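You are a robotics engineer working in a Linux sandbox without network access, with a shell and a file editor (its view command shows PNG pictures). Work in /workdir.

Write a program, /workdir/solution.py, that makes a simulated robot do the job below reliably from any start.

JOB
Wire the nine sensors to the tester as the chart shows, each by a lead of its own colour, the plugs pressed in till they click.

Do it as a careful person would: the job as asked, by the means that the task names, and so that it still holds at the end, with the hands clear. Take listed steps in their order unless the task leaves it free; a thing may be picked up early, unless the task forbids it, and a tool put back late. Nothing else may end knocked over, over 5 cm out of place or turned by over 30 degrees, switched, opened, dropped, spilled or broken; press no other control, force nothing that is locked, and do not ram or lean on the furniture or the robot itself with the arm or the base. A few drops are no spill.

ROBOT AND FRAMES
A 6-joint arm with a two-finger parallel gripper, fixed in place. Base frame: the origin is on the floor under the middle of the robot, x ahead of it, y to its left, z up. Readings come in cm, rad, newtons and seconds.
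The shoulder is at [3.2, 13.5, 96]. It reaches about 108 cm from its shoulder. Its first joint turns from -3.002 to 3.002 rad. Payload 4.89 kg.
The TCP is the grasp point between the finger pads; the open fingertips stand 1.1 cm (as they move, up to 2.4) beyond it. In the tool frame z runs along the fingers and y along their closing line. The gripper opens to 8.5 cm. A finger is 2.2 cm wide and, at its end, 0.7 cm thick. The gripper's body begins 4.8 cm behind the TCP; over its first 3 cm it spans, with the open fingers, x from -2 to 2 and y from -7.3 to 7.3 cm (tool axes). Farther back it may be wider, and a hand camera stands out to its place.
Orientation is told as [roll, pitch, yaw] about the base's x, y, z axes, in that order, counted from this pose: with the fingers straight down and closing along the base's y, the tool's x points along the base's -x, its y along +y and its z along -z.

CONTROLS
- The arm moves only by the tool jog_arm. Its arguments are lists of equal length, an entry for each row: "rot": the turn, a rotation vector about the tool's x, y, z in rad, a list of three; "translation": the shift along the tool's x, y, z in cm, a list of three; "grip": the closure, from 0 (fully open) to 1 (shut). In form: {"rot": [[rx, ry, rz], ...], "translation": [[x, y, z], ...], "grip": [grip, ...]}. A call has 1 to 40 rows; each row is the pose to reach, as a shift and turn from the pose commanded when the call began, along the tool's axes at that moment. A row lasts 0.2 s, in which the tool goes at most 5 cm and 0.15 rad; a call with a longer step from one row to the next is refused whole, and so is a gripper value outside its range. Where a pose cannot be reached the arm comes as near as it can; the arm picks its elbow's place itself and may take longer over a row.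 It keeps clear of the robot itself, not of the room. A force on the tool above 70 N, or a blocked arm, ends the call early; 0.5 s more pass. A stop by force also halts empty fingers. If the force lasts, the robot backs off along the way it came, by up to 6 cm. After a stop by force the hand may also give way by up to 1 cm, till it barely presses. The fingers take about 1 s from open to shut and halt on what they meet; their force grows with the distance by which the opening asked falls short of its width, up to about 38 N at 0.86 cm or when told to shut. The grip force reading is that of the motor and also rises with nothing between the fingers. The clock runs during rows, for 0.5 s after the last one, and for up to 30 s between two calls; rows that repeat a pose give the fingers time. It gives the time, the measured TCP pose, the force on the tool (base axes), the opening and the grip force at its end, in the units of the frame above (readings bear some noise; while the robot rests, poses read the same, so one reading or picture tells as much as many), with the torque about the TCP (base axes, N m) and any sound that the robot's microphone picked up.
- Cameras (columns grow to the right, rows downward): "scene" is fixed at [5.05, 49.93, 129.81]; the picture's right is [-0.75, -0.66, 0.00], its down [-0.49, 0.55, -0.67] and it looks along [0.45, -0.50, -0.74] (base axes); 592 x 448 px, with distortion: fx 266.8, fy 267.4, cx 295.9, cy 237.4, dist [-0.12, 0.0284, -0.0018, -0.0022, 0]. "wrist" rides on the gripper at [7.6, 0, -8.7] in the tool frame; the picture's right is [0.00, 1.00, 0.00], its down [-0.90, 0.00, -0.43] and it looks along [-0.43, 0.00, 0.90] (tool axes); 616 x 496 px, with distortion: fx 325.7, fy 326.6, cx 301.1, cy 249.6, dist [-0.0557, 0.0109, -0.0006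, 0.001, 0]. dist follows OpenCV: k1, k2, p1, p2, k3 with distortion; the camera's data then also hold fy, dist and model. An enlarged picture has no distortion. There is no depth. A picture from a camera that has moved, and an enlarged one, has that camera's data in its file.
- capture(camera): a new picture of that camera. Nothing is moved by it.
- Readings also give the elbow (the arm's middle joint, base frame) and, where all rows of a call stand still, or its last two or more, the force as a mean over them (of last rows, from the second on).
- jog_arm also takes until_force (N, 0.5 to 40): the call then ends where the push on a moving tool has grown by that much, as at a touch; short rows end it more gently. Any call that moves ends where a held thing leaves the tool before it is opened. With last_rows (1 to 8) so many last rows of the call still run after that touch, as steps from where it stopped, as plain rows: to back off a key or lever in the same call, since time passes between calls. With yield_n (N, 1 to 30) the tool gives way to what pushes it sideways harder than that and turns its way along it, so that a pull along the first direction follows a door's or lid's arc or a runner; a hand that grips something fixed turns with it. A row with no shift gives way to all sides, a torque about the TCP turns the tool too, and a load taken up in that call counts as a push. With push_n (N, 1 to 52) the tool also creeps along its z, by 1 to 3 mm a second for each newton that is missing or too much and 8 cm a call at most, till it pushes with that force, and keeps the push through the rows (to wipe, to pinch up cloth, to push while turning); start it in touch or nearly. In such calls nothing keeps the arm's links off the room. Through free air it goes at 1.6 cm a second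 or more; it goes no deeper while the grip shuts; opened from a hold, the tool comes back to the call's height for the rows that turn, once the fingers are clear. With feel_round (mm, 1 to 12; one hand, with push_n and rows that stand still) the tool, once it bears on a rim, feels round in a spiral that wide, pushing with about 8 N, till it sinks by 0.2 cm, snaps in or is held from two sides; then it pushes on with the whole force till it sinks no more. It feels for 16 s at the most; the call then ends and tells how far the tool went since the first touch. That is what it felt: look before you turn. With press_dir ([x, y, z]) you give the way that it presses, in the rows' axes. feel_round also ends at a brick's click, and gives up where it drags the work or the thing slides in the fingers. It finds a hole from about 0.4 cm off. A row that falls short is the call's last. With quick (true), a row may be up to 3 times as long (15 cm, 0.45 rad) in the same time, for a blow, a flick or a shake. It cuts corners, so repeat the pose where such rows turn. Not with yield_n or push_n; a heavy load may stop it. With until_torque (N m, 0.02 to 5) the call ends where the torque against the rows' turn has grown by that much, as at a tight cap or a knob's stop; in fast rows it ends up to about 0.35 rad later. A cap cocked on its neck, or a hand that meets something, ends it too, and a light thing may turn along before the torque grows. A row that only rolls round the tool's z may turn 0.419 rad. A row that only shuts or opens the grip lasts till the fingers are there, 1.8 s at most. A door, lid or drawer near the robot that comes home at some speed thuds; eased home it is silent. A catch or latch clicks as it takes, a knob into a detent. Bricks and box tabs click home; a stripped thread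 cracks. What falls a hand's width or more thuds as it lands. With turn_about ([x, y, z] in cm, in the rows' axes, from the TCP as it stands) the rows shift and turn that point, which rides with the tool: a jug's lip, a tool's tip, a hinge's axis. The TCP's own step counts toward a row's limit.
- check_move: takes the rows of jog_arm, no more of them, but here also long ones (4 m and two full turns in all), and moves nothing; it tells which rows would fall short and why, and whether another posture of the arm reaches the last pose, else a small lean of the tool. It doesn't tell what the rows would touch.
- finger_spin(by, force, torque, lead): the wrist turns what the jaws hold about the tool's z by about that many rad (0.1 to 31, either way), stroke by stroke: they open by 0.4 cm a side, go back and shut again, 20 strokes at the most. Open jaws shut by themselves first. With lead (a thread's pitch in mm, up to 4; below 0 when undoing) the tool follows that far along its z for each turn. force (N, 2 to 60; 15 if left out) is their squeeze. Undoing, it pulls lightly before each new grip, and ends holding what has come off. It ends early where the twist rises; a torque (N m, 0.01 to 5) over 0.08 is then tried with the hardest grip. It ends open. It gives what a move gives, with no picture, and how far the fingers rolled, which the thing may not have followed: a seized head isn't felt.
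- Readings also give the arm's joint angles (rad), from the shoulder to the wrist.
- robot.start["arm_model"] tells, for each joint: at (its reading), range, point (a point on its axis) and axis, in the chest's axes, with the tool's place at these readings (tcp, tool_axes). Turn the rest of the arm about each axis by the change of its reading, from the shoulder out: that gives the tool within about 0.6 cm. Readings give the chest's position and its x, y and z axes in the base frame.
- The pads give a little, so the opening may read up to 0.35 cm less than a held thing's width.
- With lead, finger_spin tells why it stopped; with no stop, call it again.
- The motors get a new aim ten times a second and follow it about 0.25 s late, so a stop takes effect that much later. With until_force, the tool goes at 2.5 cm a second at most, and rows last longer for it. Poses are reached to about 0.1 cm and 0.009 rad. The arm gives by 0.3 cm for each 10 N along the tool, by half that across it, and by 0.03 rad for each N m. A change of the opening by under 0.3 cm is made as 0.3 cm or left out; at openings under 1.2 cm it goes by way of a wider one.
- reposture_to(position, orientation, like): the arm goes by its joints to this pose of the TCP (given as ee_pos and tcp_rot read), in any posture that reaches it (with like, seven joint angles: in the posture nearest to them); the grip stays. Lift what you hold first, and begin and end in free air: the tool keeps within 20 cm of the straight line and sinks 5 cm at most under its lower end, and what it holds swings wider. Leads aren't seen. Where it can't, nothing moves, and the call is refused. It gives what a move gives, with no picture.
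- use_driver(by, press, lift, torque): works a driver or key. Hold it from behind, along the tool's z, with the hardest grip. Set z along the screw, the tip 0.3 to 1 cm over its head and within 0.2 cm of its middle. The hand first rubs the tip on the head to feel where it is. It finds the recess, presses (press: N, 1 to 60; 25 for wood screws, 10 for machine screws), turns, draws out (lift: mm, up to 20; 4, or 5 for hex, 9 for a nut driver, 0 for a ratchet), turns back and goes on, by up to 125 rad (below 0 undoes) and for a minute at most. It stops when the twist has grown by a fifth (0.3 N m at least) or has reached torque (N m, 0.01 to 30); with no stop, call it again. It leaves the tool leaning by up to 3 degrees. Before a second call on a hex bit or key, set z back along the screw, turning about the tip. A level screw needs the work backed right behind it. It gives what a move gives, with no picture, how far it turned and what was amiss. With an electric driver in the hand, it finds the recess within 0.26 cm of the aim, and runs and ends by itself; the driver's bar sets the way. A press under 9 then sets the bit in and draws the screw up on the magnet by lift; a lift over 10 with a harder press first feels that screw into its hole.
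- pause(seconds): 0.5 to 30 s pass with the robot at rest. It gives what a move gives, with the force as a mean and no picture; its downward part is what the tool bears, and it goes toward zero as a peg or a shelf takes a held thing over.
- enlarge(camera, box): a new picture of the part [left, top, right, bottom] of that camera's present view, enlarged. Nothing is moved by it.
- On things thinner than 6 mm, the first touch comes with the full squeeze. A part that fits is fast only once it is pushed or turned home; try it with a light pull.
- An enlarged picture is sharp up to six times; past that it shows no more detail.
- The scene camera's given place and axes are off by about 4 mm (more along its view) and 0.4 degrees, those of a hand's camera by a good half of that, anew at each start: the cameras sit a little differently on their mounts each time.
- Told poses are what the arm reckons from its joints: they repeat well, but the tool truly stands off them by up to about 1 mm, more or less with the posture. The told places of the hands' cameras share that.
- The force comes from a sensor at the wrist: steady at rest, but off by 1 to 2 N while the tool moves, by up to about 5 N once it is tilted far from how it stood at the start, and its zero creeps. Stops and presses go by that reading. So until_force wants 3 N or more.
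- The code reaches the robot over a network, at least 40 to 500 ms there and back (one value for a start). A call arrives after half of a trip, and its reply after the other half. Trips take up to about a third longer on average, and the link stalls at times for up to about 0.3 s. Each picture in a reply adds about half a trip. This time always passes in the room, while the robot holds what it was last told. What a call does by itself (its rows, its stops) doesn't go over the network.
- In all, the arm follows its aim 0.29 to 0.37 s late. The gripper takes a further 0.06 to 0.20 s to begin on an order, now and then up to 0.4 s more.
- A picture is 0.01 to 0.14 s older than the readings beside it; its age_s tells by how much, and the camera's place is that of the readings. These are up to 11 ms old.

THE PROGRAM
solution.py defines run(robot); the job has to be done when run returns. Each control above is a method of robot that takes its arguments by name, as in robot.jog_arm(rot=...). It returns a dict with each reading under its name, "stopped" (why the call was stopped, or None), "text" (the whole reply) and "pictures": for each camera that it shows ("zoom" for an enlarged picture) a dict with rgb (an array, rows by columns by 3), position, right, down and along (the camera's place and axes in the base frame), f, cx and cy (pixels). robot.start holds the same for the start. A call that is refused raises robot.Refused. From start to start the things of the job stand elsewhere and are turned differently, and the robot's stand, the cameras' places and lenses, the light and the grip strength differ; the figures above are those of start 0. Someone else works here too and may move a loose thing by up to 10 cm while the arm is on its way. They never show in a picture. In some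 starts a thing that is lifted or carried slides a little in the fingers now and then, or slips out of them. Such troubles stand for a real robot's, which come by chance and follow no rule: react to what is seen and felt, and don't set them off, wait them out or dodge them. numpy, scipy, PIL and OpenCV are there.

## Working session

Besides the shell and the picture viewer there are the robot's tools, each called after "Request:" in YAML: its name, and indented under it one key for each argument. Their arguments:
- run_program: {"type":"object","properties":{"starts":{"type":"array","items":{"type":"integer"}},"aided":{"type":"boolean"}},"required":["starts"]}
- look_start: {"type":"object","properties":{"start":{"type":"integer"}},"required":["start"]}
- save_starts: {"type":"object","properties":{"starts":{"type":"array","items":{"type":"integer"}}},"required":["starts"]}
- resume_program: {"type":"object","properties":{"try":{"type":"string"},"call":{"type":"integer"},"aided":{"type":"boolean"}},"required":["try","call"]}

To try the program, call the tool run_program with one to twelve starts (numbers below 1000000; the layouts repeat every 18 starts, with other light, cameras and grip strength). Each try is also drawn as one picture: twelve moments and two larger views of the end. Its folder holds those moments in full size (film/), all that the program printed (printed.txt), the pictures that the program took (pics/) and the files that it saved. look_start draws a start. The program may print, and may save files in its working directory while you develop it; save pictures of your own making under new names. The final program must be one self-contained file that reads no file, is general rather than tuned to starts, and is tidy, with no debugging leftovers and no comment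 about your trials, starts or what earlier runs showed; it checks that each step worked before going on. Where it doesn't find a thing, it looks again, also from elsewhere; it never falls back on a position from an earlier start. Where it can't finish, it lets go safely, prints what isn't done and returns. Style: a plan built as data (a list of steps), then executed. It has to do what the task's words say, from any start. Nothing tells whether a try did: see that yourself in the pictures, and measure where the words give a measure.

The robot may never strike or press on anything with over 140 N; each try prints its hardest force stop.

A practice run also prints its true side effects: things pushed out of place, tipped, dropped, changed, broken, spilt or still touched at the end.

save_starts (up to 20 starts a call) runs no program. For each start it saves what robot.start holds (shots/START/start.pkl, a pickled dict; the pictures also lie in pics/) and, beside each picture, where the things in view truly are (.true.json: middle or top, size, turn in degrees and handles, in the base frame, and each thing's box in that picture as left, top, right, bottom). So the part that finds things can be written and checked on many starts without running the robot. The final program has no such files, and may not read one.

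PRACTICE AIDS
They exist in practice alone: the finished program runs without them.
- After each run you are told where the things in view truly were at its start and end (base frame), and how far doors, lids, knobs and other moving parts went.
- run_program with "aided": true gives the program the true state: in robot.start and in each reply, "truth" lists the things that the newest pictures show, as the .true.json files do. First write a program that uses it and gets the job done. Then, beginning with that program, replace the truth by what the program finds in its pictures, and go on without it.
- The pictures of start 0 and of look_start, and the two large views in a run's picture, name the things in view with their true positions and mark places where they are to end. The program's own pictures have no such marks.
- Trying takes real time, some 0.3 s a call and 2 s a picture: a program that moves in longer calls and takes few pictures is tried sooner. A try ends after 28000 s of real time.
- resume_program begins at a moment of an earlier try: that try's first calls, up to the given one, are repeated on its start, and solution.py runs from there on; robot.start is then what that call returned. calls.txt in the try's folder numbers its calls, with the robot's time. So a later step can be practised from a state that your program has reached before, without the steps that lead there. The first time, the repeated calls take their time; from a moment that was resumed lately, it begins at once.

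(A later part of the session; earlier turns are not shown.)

View /workdir/tmp/all_scene0.png

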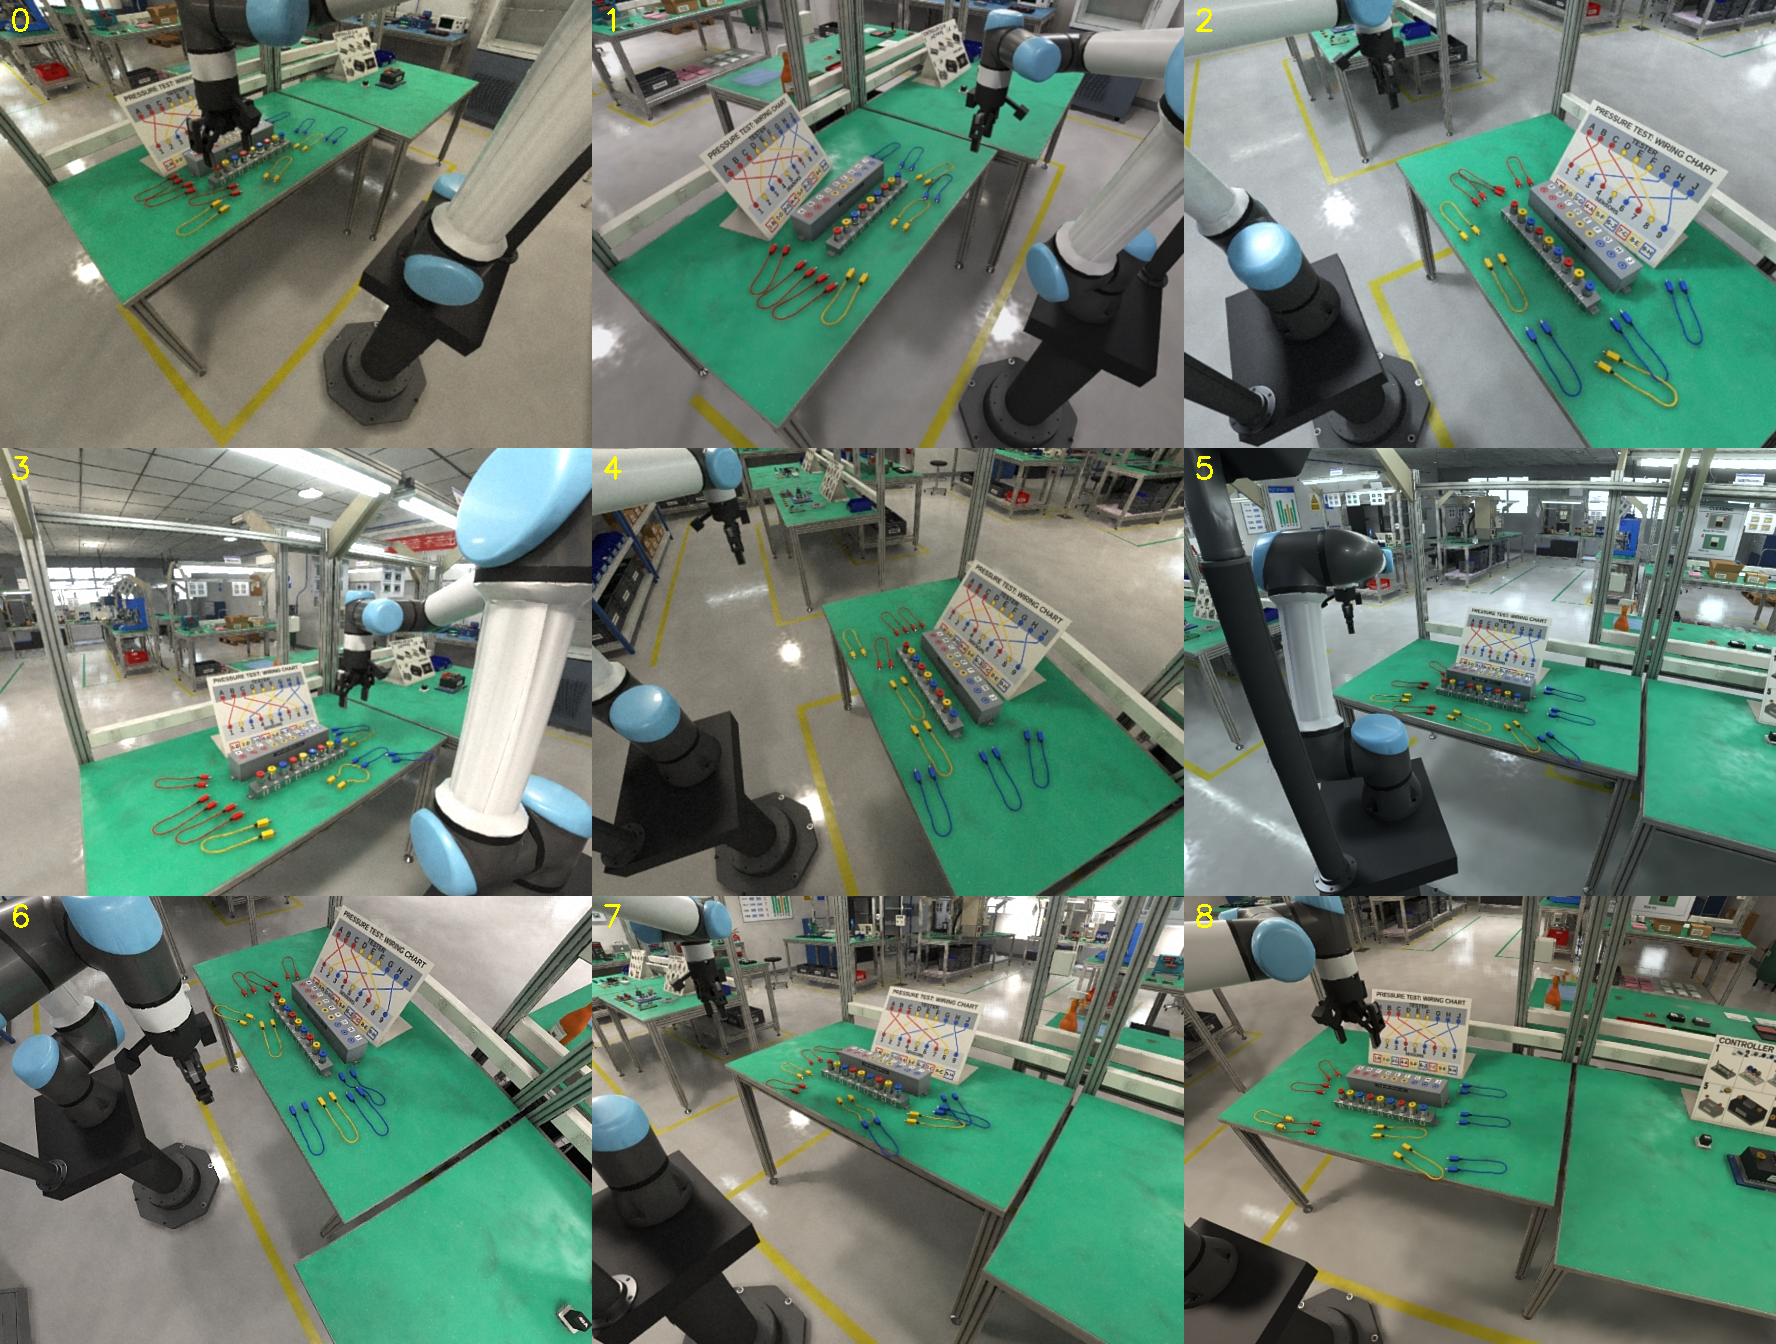

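View /workdir/tmp/all_wrist0.png

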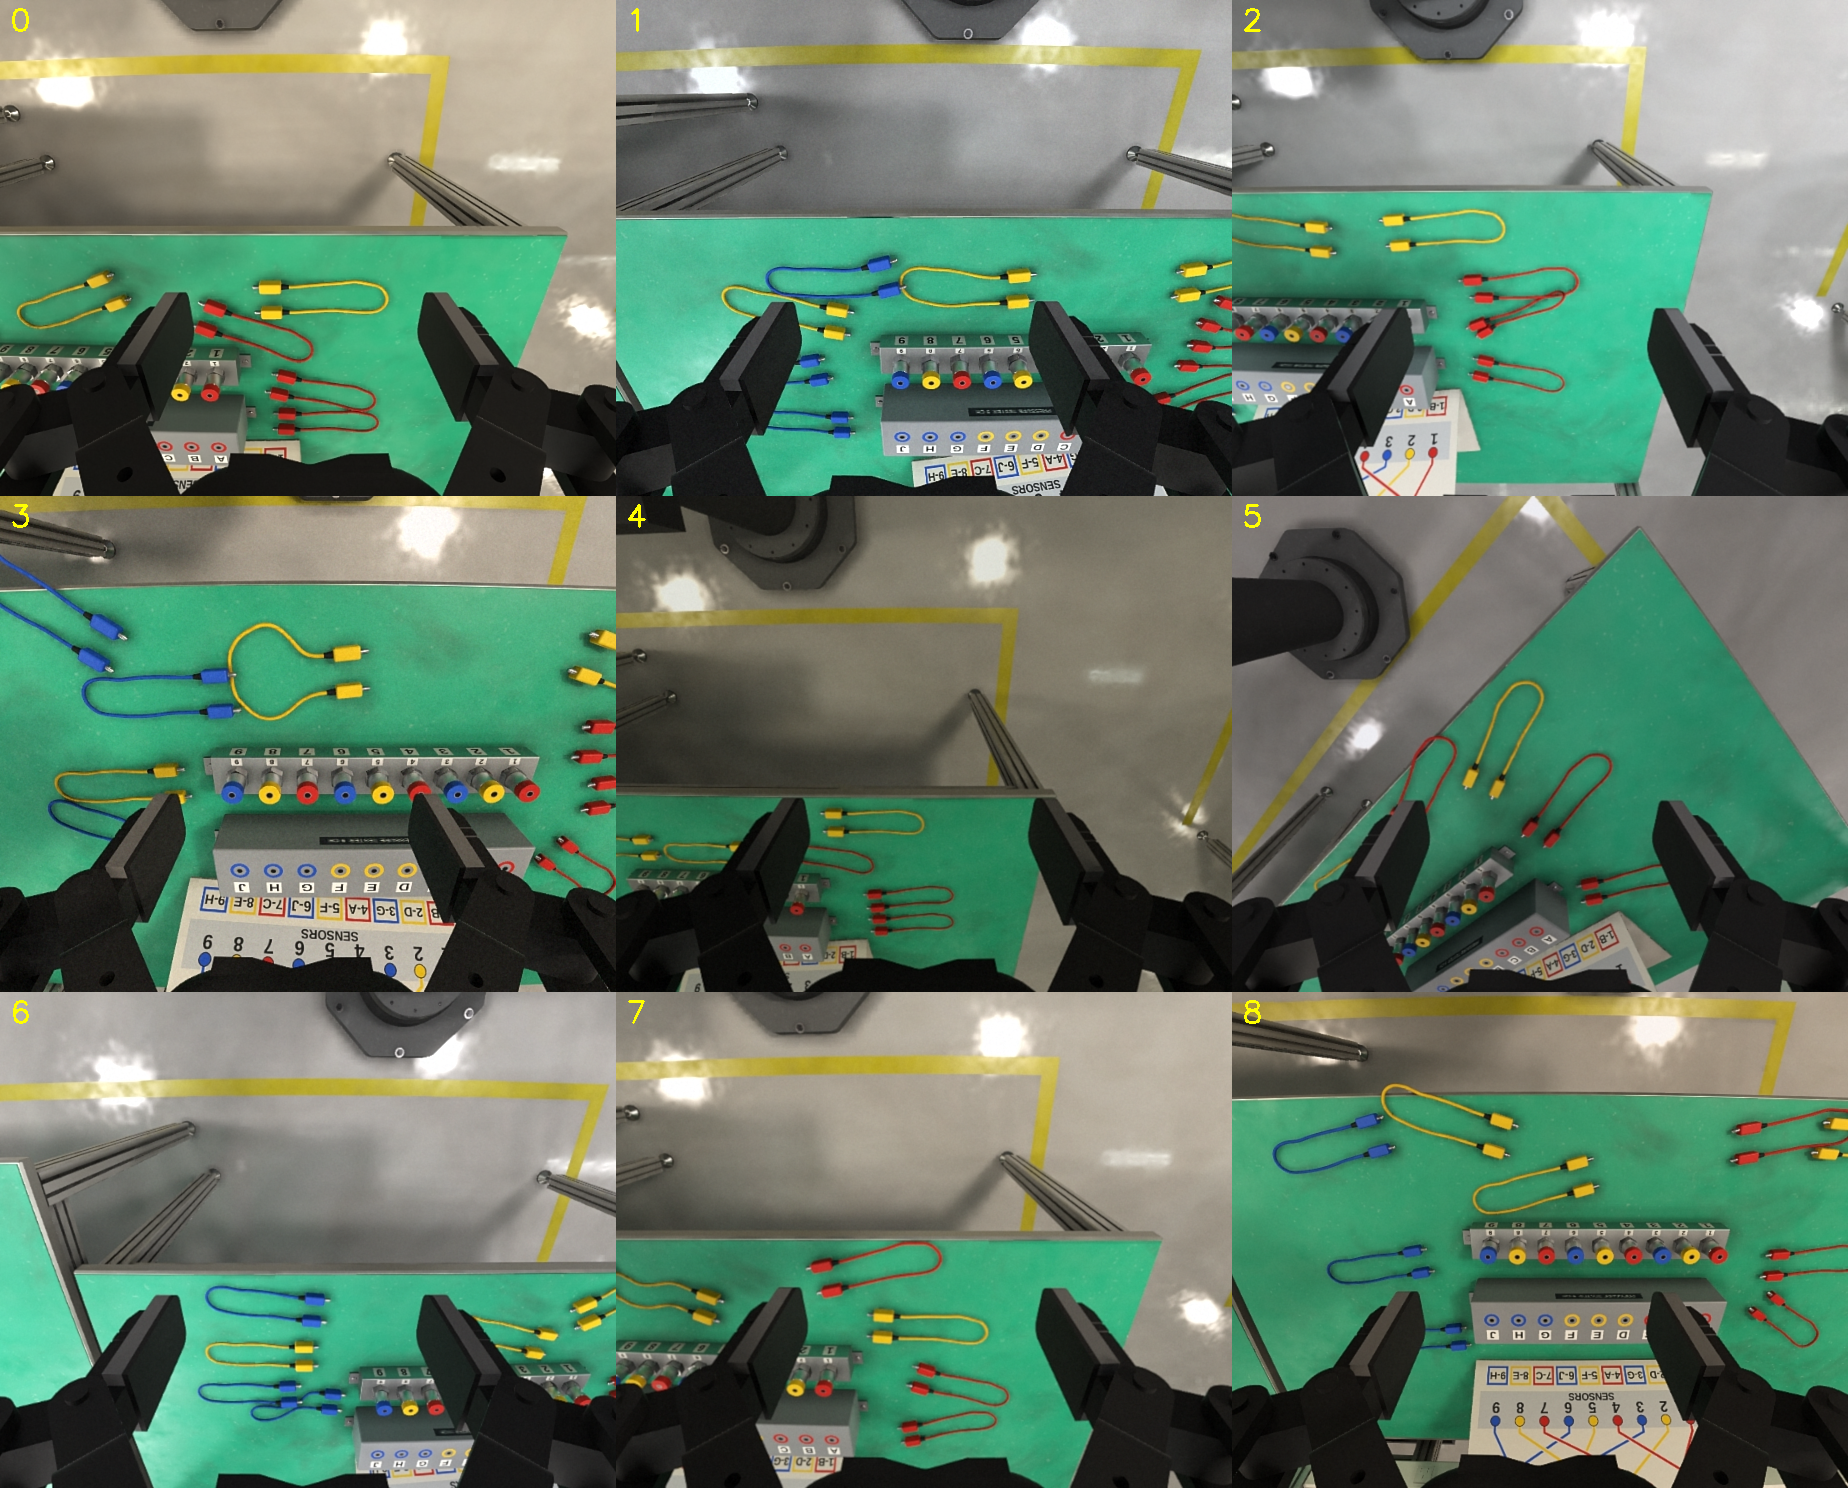

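View /workdir/tmp/all_scene1.png

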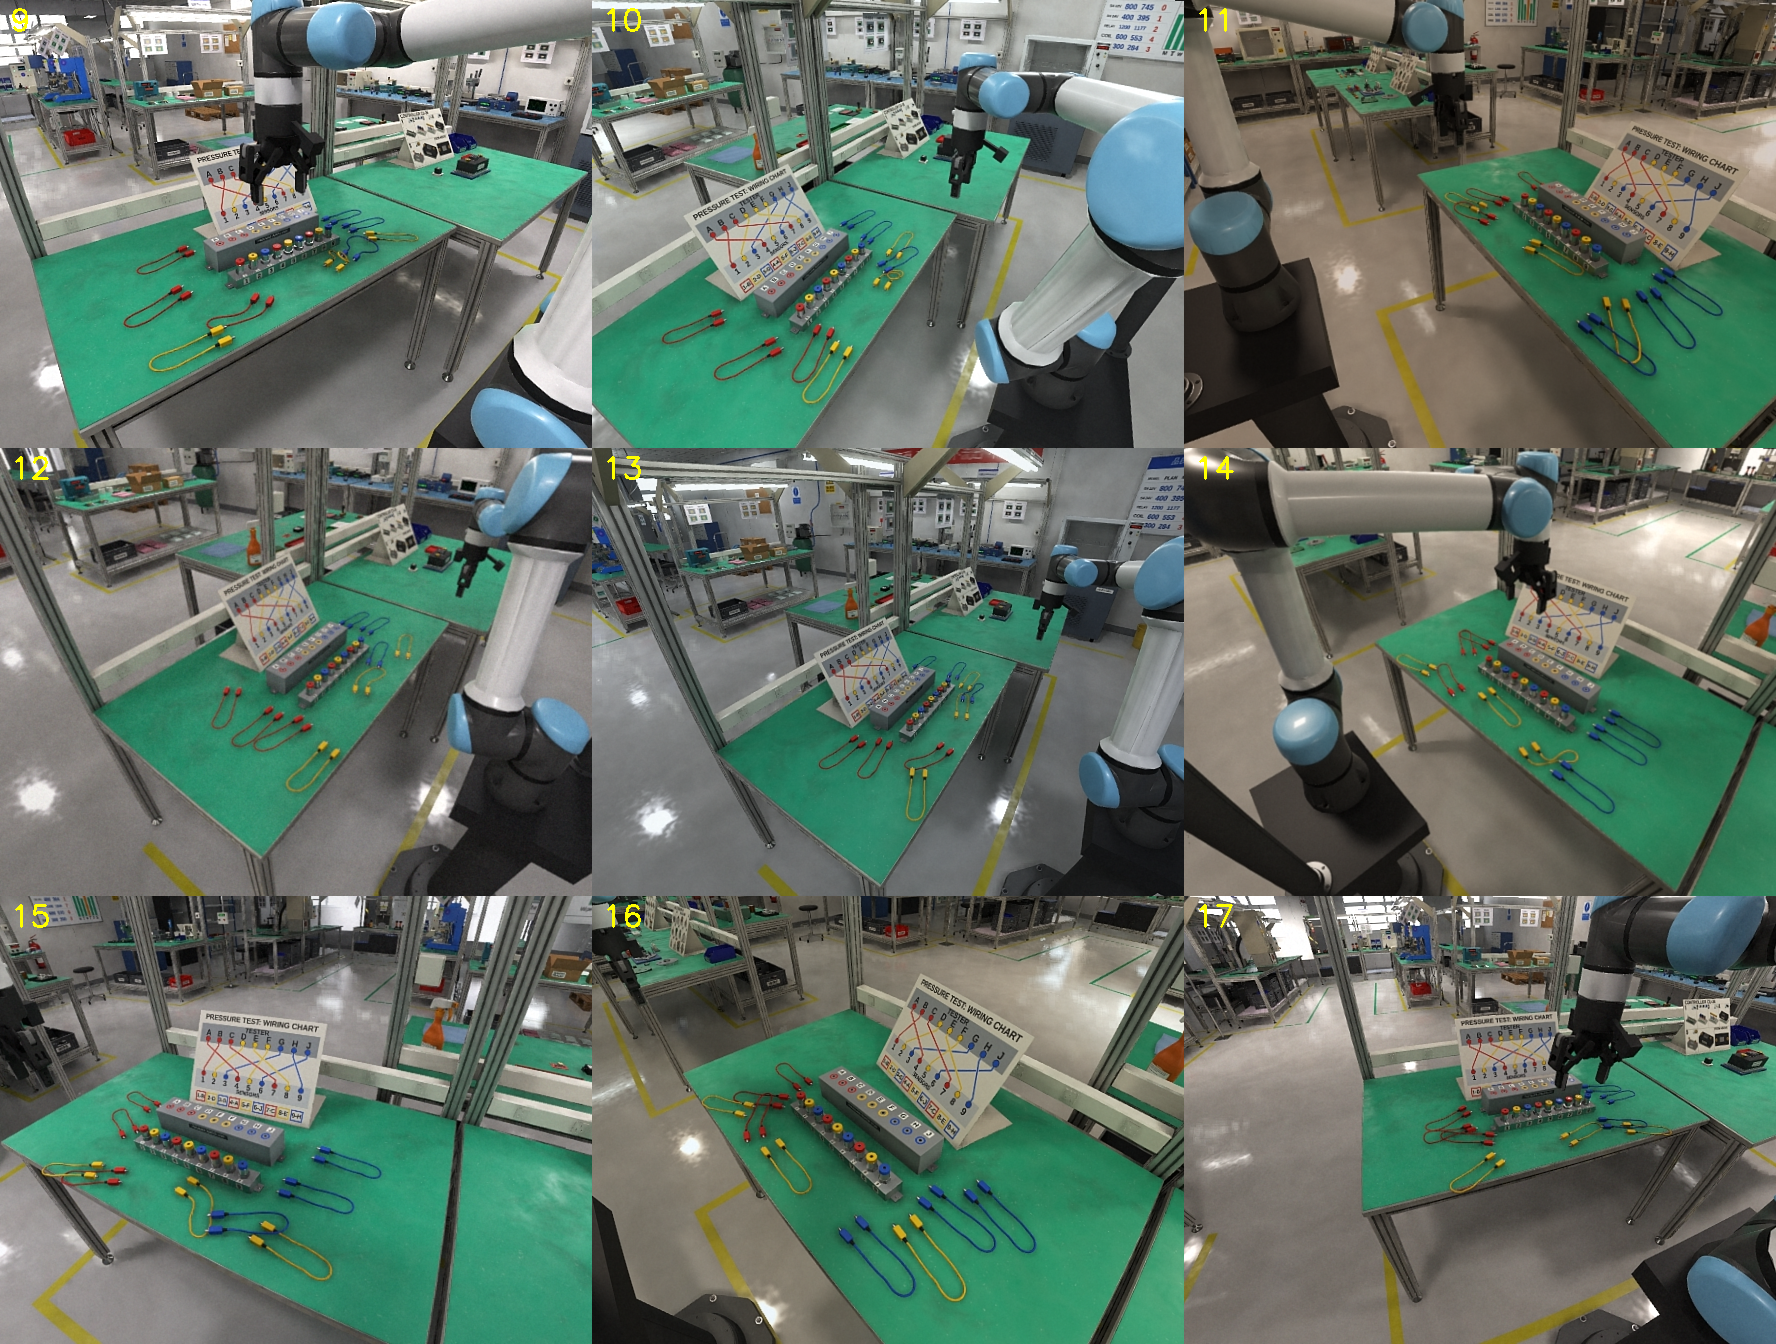

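View /workdir/tmp/all_wrist1.png

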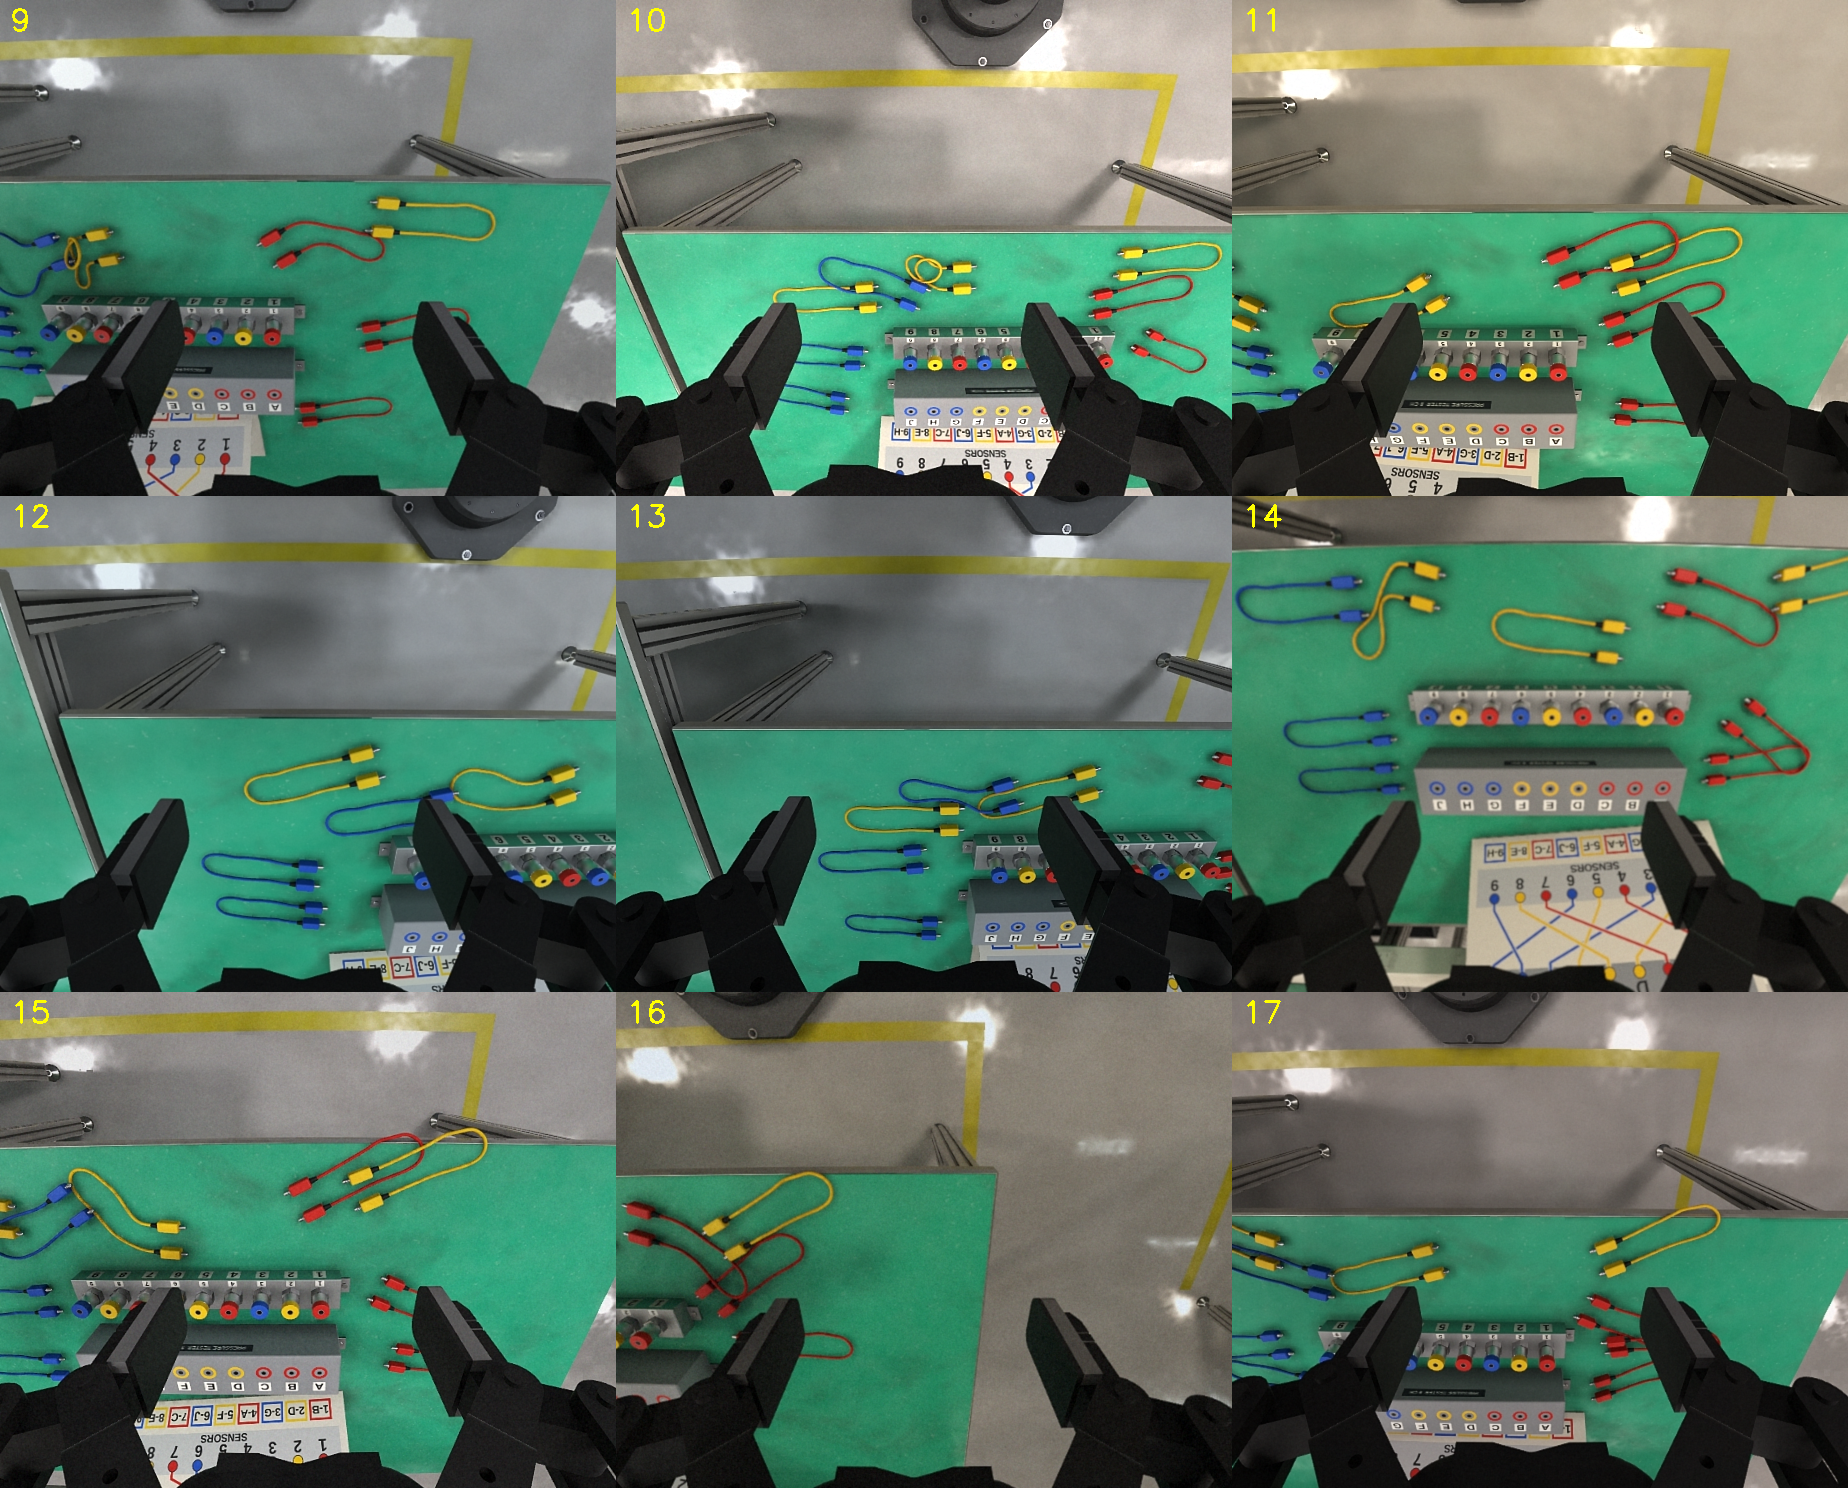

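```bash
cd /workdir; python3 -c "
import json
for s in range(18):
    T={}
    for c in ['scene','wrist']:
        for t in json.load(open(f'shots/{s}/pics/000_{c}.true.json'))['things']:
            T[(t['name'],tuple(t['centre']))]=t
    P=[t for t in T.values() if 'plug' in t['name']]
    import numpy as np
    C=np.array([t['centre'] for t in P])
    print(s,len(P),C.min(0),C.max(0),'rmax',np.hypot(C[:,0]-6,C[:,1]).max().round(1),'rmin',np.hypot(C[:,0]-6,C[:,1]).min().round(1),sorted(set(t['tilt'] for t in P)))
"
mkdir -p dev; cat > dev/base.py <<'EOF'
import time, pickle
import numpy as np
from scipy.spatial.transform import Rotation as Rot
R0=np.diag([-1.,1,-1])
UP=np.array([0,0,1.])
def unit(v):
    v=np.asarray(v,float); return v/np.linalg.norm(v)
def rpy(r,p,y): return Rot.from_euler('xyz',[r,p,y]).as_matrix()@R0
class Arm:
    def __init__(s,robot):
        s.r=robot; s.take(robot.start); s.grip=0. if robot.start['width']>8 else (1. if robot.start['finger_force']>5 else 1-robot.start['width']/8.5); s.n=0
    def take(s,o):
        s.o=o; s.p=np.array(o['ee_pos']); s.R=rpy(*o['tcp_rot']); return o
    def rows(s,way,step=4.5,turn=0.14):
        T=[];Q=[];p,R=s.p,s.R
        for p1,R1 in way:
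            p1=np.asarray(p1,float)
            w=Rot.from_matrix(R.T@R1).as_rotvec()
            n=max(1,int(np.ceil(max(np.linalg.norm(p1-p)/step,np.linalg.norm(w)/turn))))
            for i in range(1,n+1):
                T.append((s.R.T@(p+(p1-p)*i/n-s.p)).tolist())
                Q.append(Rot.from_matrix(s.R.T@R@Rot.from_rotvec(w*i/n).as_matrix()).as_rotvec().tolist())
            p,R=p1,R1
        return T,Q
    def go(s,p,R=None,grip=None,step=4.5,**k):
        if R is None: R=s.R
        if grip is not None: s.grip=grip
        T,Q=s.rows([(p,R)],step)
        t=time.time(); c=s.o['clock']
        o=s.take(s.r.jog_arm(rot=Q,translation=T,grip=[s.grip]*len(T),**k))
        print('go',np.round(p,2),'rows',len(T),'real %.1f sim %.1f'%(time.time()-t,o['clock']-c),'err',np.round(s.p-p,2),'%.3f'%Rot.from_matrix(s.R.T@R).magnitude(),o['stopped'],'F',o['ft_force'],'w',o['width'],o['finger_force'])
        return o
    def snap(s,name,cam='wrist',box=None):
        t=time.time()
        o=s.r.capture(camera=cam) if box is None else s.r.enlarge(camera=cam,box=[int(b) for b in box])
        print('snap',name,'real %.1f'%(time.time()-t),list(o['pictures']),o.get('clock'))
        pickle.dump(o,open(name+'.pkl','wb'))
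        return o
EOF
cat dev/base.py > solution.py; cat >> solution.py <<'EOF'
def run(robot):
    a=Arm(robot)
    o=a.go([62,-3,112],rpy(0,0.3,0))
    print(o['text']); print(o.keys())
    o=a.snap('a'); print(o['text']); print(o.get('truth'))
    a.go([76,-3,95],rpy(0,0.3,0))
    a.snap('b')
    o=a.snap('bz',box=[200,150,400,310]); print(o['text']); print({k:v for k,v in o['pictures']['zoom'].items() if k!='rgb'},o['pictures']['zoom']['rgb'].shape)
    a.go([70,-3,100],rpy(0,-0.6,0))
    a.snap('c')
    a.go([64,18,80],rpy(0,0,0))
    a.snap('d')
    a.snap('dz',box=[200,170,400,330])
    a.snap('s',cam='scene',box=[130,90,330,240])
EOF
```

```text
0 10 [61.3 -4.2 74.7] [90.6 19.9 74.7] rmax 86.8 rmin 55.5 [90]
1 10 [ 56.2 -19.5  74.7] [74.4 28.4 74.7] rmax 73.6 rmin 52.0 [90]
2 10 [ 48.4 -28.5  74.7] [68.9 17.7 74.9] rmax 65.3 rmin 43.6 [83, 90]
3 10 [ 49.  -31.9  74.7] [71.9 30.3 74.7] rmax 72.5 rmin 46.2 [90]
4 10 [ 58.  -23.5  74.7] [81.9 33.8 74.7] rmax 83.1 rmin 58.1 [90]
5 10 [18.7 13.5 74.7] [61.2 66.7 74.7] rmax 70.8 rmin 45.3 [90]
6 10 [ 59.  -28.2  74.7] [80.7 29.2 74.7] rmax 79.9 rmin 56.1 [90]
7 10 [ 58.7 -13.7  74.7] [81.8 34.6 74.7] rmax 82.9 rmin 54.6 [90]
8 10 [ 53.3 -42.8  74.7] [77.2 20.5 74.7] rmax 73.7 rmin 48.8 [90]
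9 10 [ 57.9 -22.2  74.7] [81.9 25.8 74.7] rmax 80.2 rmin 57.7 [90]
10 10 [ 53.3 -22.5  74.7] [73.5 22.  74.7] rmax 70.5 rmin 49.0 [90]
11 10 [ 64.5 -32.   74.7] [79.6 24.8 74.7] rmax 77.7 rmin 61.7 [89, 90]
12 10 [ 47.5 -29.5  74.7] [72.1 13.7 74.7] rmax 67.1 rmin 43.7 [90]
13 10 [ 59.5 -31.7  74.7] [82.1 14.5 74.7] rmax 76.7 rmin 53.5 [90]
14 10 [ 48.2 -32.4  74.7] [69.4 25.1 74.7] rmax 67.0 rmin 44.2 [90]
15 10 [ 64.1 -19.   74.7] [83.6 26.  74.7] rmax 81.3 rmin 60.9 [89, 90]
16 10 [ 49.4 -25.9  74.7] [64.3 23.1 74.7] rmax 61.5 rmin 44.8 [90]
17 10 [ 54.3 -14.2  74.7] [73.4 32.1 74.9] rmax 74.7 rmin 49.2 [82, 90]
```

Request:
run_program:
  starts: [0]
  aided: true

```text
start 0: the program ran to its end; ended at 11 s after 11 calls; force stops 0; side effects: none; picture: runs/003_start0/film.png
truly, at the start (base frame, cm): red lead middle [71.4, 18.1, 74.3]; red plug middle [65.7, 10.6, 74.7], turned -117.0 degrees; red plug middle [69.3, 8.9, 74.7], turned -80.0 degrees; yellow lead middle [64.3, 27.4, 74.3]; yellow plug middle [62.3, 18.1, 74.7], turned -91.0 degrees; yellow plug middle [66.3, 18.2, 74.7], turned -55.0 degrees; blue lead middle [65.9, -49.2, 74.3]; red lead middle [82.9, 28.1, 74.3]; red plug middle [78.3, 19.9, 74.7], turned -134.0 degrees; red plug middle [82.1, 18.7, 74.7], turned 93.0 degrees; yellow lead middle [66.4, -12.2, 74.3]; yellow plug middle [61.3, -4.2, 74.7], turned -66.0 degrees; yellow plug middle [65.0, -2.8, 74.7], turned -1.0 degrees; red lead middle [89.2, 28.9, 74.3]; red plug middle [86.6, 19.8, 74.7], turned 45.0 degrees; red plug middle [90.6, 19.6, 74.7], turned -62.0 degrees
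truly, at the end (base frame, cm): red lead middle [71.4, 18.1, 74.3]; red plug middle [65.7, 10.6, 74.7], turned -117.0 degrees; red plug middle [69.3, 8.9, 74.7], turned -80.0 degrees; yellow lead middle [64.3, 27.4, 74.3]; yellow plug middle [62.3, 18.1, 74.7], turned -91.0 degrees; yellow plug middle [66.3, 18.2, 74.7], turned -55.0 degrees; blue lead middle [65.9, -49.2, 74.3]; blue plug middle [66.1, -39.7, 74.7], turned -11.0 degrees; red lead middle [82.9, 28.1, 74.3]; red plug middle [78.3, 19.9, 74.7], turned -134.0 degrees; red plug middle [82.1, 18.7, 74.7], turned 93.0 degrees; yellow lead middle [66.4, -12.2, 74.3]; yellow plug middle [61.3, -4.2, 74.7], turned -66.0 degrees; yellow plug middle [65.0, -2.8, 74.7], turned -1.0 degrees; blue lead middle [82.0, -45.9, 74.3]; blue plug middle [76.7, -38.1, 74.7], turned -65.0 degrees
, 'centre': [62.3, 18.1, 74.7], 'size': [1.4, 1.4, 4.8], 'yaw': -91.0, 'tilt': 90, 'foot_top_z': [74.0, 75.4]}, {'name': 'yellow plug', 'centre': [66.3, 18.2, 74.7], 'size': [1.4, 1.4, 4.8], 'yaw': -55.0, 'tilt': 90, 'foot_top_z': [74.0, 75.4]}, {'name': 'blue lead', 'centre': [65.9, -49.2, 74.3], 'corners': [[68.2, -54.6, 74.2], [66.5, -41.8, 74.7], [62.6, -42.6, 74.7], [65.4, -55.2, 74.2]], 'top_z': 74.7}, {'name': 'blue plug', 'centre': [62.2, -40.5, 74.7], 'size': [1.4, 1.4, 4.8], 'yaw': -76.0, 'tilt': 90, 'foot_top_z': [74.0, 75.4]}, {'name': 'blue plug', 'centre': [66.1, -39.7, 74.7], 'size': [1.4, 1.4, 4.8], 'yaw': -11.0, 'tilt': 90, 'foot_top_z': [74.0, 75.4]}, {'name': 'red lead', 'centre': [82.9, 28.1, 74.3], 'corners': [[86.1, 33.2, 74.2], [83.2, 33.7, 74.2], [78.9, 22.0, 74.7], [82.7, 20.7, 74.7]], 'top_z': 74.7}, {'name': 'red plug', 'centre': [78.3, 19.9, 74.7], 'size': [1.4, 1.4, 4.8], 'yaw': -134.0, 'tilt': 90, 'foot_top_z':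 [74.0, 75.4]}, {'name': 'red plug', 'centre': [82.1, 18.7, 74.7], 'size': [1.4, 1.4, 4.8], 'yaw': 93.0, 'tilt': 90, 'foot_top_z': [74.0, 75.4]}, {'name': 'yellow lead', 'centre': [66.4, -12.2, 74.3], 'corners': [[69.5, -17.2, 74.2], [65.8, -4.8, 74.7], [62.0, -6.3, 74.7], [66.9, -18.2, 74.2]], 'top_z': 74.7}, {'name': 'yellow plug', 'centre': [61.3, -4.2, 74.7], 'size': [1.4, 1.4, 4.8], 'yaw': -66.0, 'tilt': 90, 'foot_top_z': [74.0, 75.4]}, {'name': 'yellow plug', 'centre': [65.0, -2.8, 74.7], 'size': [1.4, 1.4, 4.8], 'yaw': -1.0, 'tilt': 90, 'foot_top_z': [74.0, 75.4]}, {'name': 'blue lead', 'centre': [82.0, -45.9, 74.3], 'corners': [[85.2, -50.9, 74.2], [81.2, -38.6, 74.7], [77.5, -40.1, 74.7], [82.6, -52.0, 74.2]], 'top_z': 74.7}]
go [76 -3 95] rows 5 real 0.8 sim 2.1 err [ 0.07  0.02 -0.03] 0.004 None F [0.1, -0.7, 0.2] w 8.53 0.0
snap b real 0.8 ['wrist'] None
snap bz real 0.6 ['zoom'] None
3.05 times; it has an f, cx and cy of its own
{'position': array([ 71.38,  -2.94, 105.63]), 'right': array([-2.3e-03,  1.0e+00, -2.0e-04]), 'down': array([0.9896, 0.0023, 0.1443]), 'along': array([ 1.443e-01,  2.000e-04, -9.896e-01]), 'f': 993.4, 'cx': 311.8, 'cy': 310.5, 'age_s': 0.026} (500, 616, 3)
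go [ 70  -3 100] rows 7 real 1.0 sim 2.8 err [-0.07  0.01  0.09] 0.004 None F [0.2, -0.1, -0.1] w 8.53 0.1
snap c real 1.1 ['wrist'] None
go [64 18 80] rows 7 real 1.1 sim 2.5 err [ 0.05  0.01 -0.02] 0.006 None F [-0.2, 0.2, 0.2] w 8.53 0.2
snap d real 0.8 ['wrist'] None
snap dz real 0.6 ['zoom'] None
snap s real 0.6 ['zoom'] None
```

```bash
cd /workdir; ls -R runs/003_start0; cut -c1-400 runs/003_start0/printed.txt; cat runs/003_start0/calls.txt | cut -c1-300
```

```text
runs/003_start0:
a.pkl
b.pkl
bz.pkl
c.pkl
calls.txt
d.pkl
dz.pkl
film
film.png
pics
printed.txt
s.pkl
solution.py

runs/003_start0/film:
00_0s.png
01_0s.png
02_0s.png
03_7s.png
04_7s.png
05_7s.png
06_7s.png
07_7s.png
08_7s.png
09_11s.png
10_11s.png
11_11s.png

runs/003_start0/pics:
000_scene.json
000_scene.png
000_wrist.json
000_wrist.png
002_wrist.json
002_wrist.png
004_wrist.json
004_wrist.png
005_zoom.json
005_zoom.png
008_wrist.json
008_wrist.png
010_wrist.json
010_wrist.png
011_zoom.json
011_zoom.png
012_zoom.json
012_zoom.png
go [ 62  -3 112] rows 7 real 1.1 sim 2.3 err [-0.04  0.01  0.01] 0.002 None F [-0.6, -0.4, -0.3] w 8.53 0.1
clock: 2.3
ee_pos: [61.96, -2.99, 112.01]
tcp_rot: [0.0, 0.3, 0.002]
ft_force: [-0.6, -0.4, -0.3]
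moment: [0.06, -0.05, -0.03]
width: 8.53
finger_force: 0.1
joint angles: [-0.26, 0.311, 0.0, 1.222, 1.243, 1.648, -0.251]
elbow: [18.7, -2.69, 136.49]
joints allow a turn about the tool's z of: [3.316, -2.793]
chest position: [-0.01, 0.01, 96.01]
chest axes: [[1.0, -0.0001, 0.0], [0.0001, 1.0, 0.0], [0.0, 0.0, 1.0]]
dict_keys(['stopped', 'text', 'clock', 'ee_pos', 'tcp_rot', 'ft_force', 'moment', 'width', 'finger_force', 'joint angles', 'elbow', "joints allow a turn about the tool's z of", 'chest position', 'chest axes', 'truth', 'pictures'])
snap a real 0.7 ['wrist'] None
taken
[{'name': 'red lead', 'centre': [71.4, 18.1, 74.3], 'corners': [[75.5, 22.1, 74.2], [72.5, 23.5, 74.2], [66.6, 12.5, 74.7], [70.2, 10.8, 74.7]], 'top_z': 74.7}, {'name': 'red plug', 'centre': [65.7, 10.6, 74.7], 'size': [1.4, 1.4, 4.8], 'yaw': -117.0, 'tilt': 90, 'foot_top_z': [74.0, 75.4]}, {'name': 'red plug', 'centre': [69.3, 8.9, 74.7], 'size': [1.4, 1.4, 4.8], 'yaw': -80.0, 'tilt': 90, 'foot_
go [76 -3 95] rows 5 real 0.8 sim 2.1 err [ 0.07  0.02 -0.03] 0.004 None F [0.1, -0.7, 0.2] w 8.53 0.0
snap b real 0.8 ['wrist'] None
snap bz real 0.6 ['zoom'] None
3.05 times; it has an f, cx and cy of its own
{'position': array([ 71.38,  -2.94, 105.63]), 'right': array([-2.3e-03,  1.0e+00, -2.0e-04]), 'down': array([0.9896, 0.0023, 0.1443]), 'along': array([ 1.443e-01,  2.000e-04, -9.896e-01]), 'f': 993.4, 'cx': 311.8, 'cy': 310.5, 'age_s': 0.026} (500, 616, 3)
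go [ 70  -3 100] rows 7 real 1.0 sim 2.8 err [-0.07  0.01  0.09] 0.004 None F [0.2, -0.1, -0.1] w 8.53 0.1
snap c real 1.1 ['wrist'] None
go [64 18 80] rows 7 real 1.1 sim 2.5 err [ 0.05  0.01 -0.02] 0.006 None F [-0.2, 0.2, 0.2] w 8.53 0.2
snap d real 0.8 ['wrist'] None
snap dz real 0.6 ['zoom'] None
snap s real 0.6 ['zoom'] None
1 2.3 s jog_arm
2 2.5 s capture
3 4.4 s jog_arm
4 4.6 s capture
5 4.9 s enlarge
6 7.2 s jog_arm
7 7.4 s capture
8 9.7 s jog_arm
9 9.9 s capture
10 10.1 s enlarge
11 10.4 s enlarge
```

View /workdir/runs/003_start0/film.png

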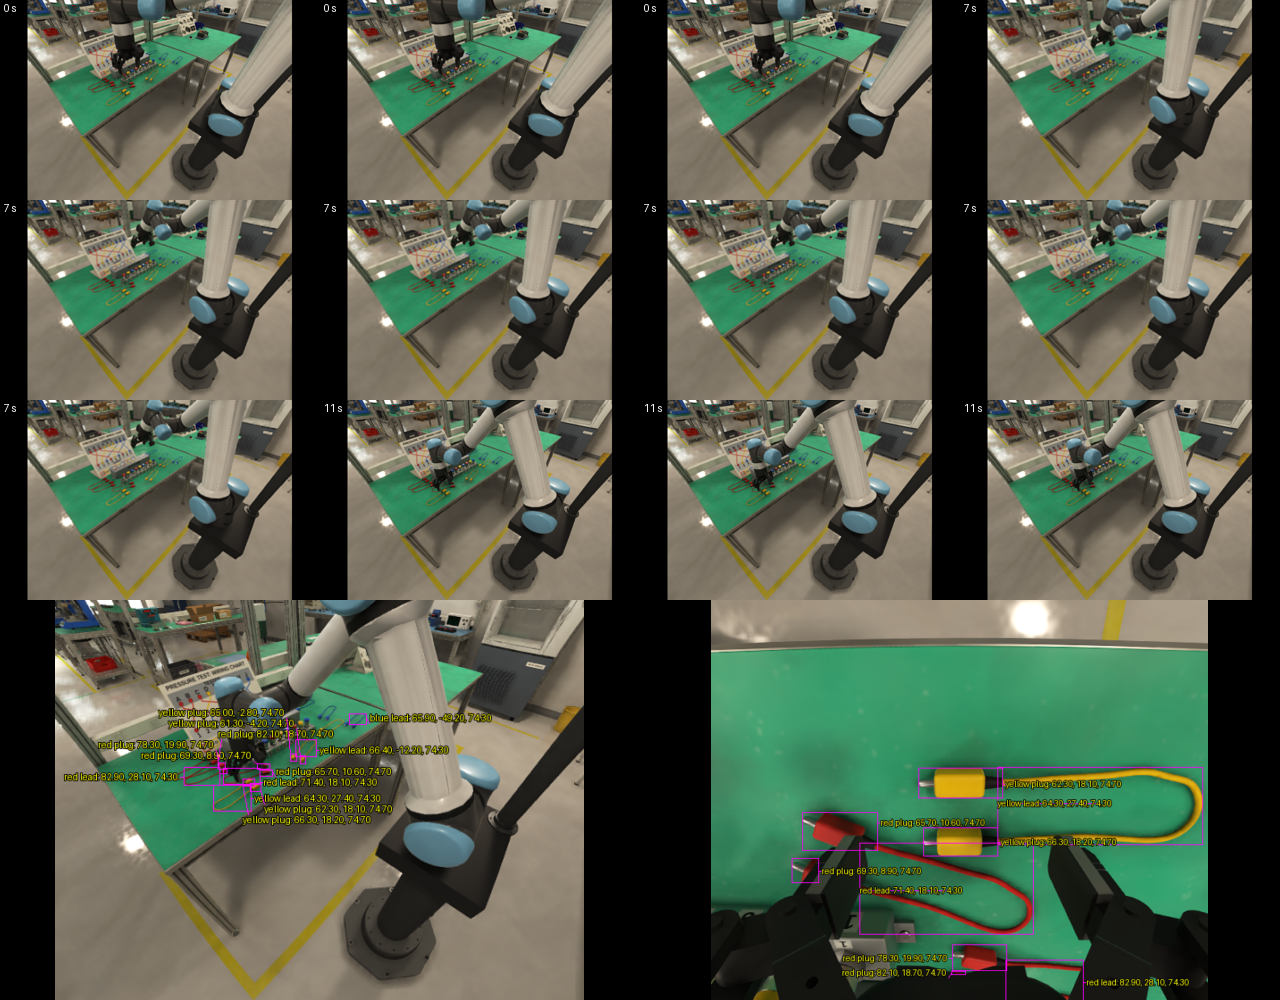

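```bash
cd /workdir; cat > dev/mont.py <<'EOF'
import sys, cv2, numpy as np
def mont(files,out,cols=3,w=616,h=496):
    ims=[]
    for f in files:
        im=cv2.imread(f) if isinstance(f,str) else f
        s=min(w/im.shape[1],h/im.shape[0])
        im=cv2.resize(im,None,fx=s,fy=s,interpolation=cv2.INTER_AREA if s<1 else cv2.INTER_CUBIC)
        c=np.zeros((h,w,3),np.uint8); c[:min(h,im.shape[0]),:min(w,im.shape[1])]=im[:h,:w]
        if isinstance(f,str): cv2.putText(c,f.split('/')[-1][:-4],(5,16),0,0.5,(255,0,255),1)
        ims.append(c)
    while len(ims)%cols: ims.append(np.zeros((h,w,3),np.uint8))
    cv2.imwrite(out,np.vstack([np.hstack(ims[i:i+cols]) for i in range(0,len(ims),cols)]))
if __name__=='__main__':
    cols=int(sys.argv[1]); w=int(sys.argv[2])
    mont(sys.argv[3:],'/workdir/tmp/m.png',cols,w,int(w*496/616))
EOF
python3 dev/mont.py 3 616 runs/003_start0/pics/{002_wrist,004_wrist,005_zoom,008_wrist,011_zoom,012_zoom}.png
```

```text
(no output)
```

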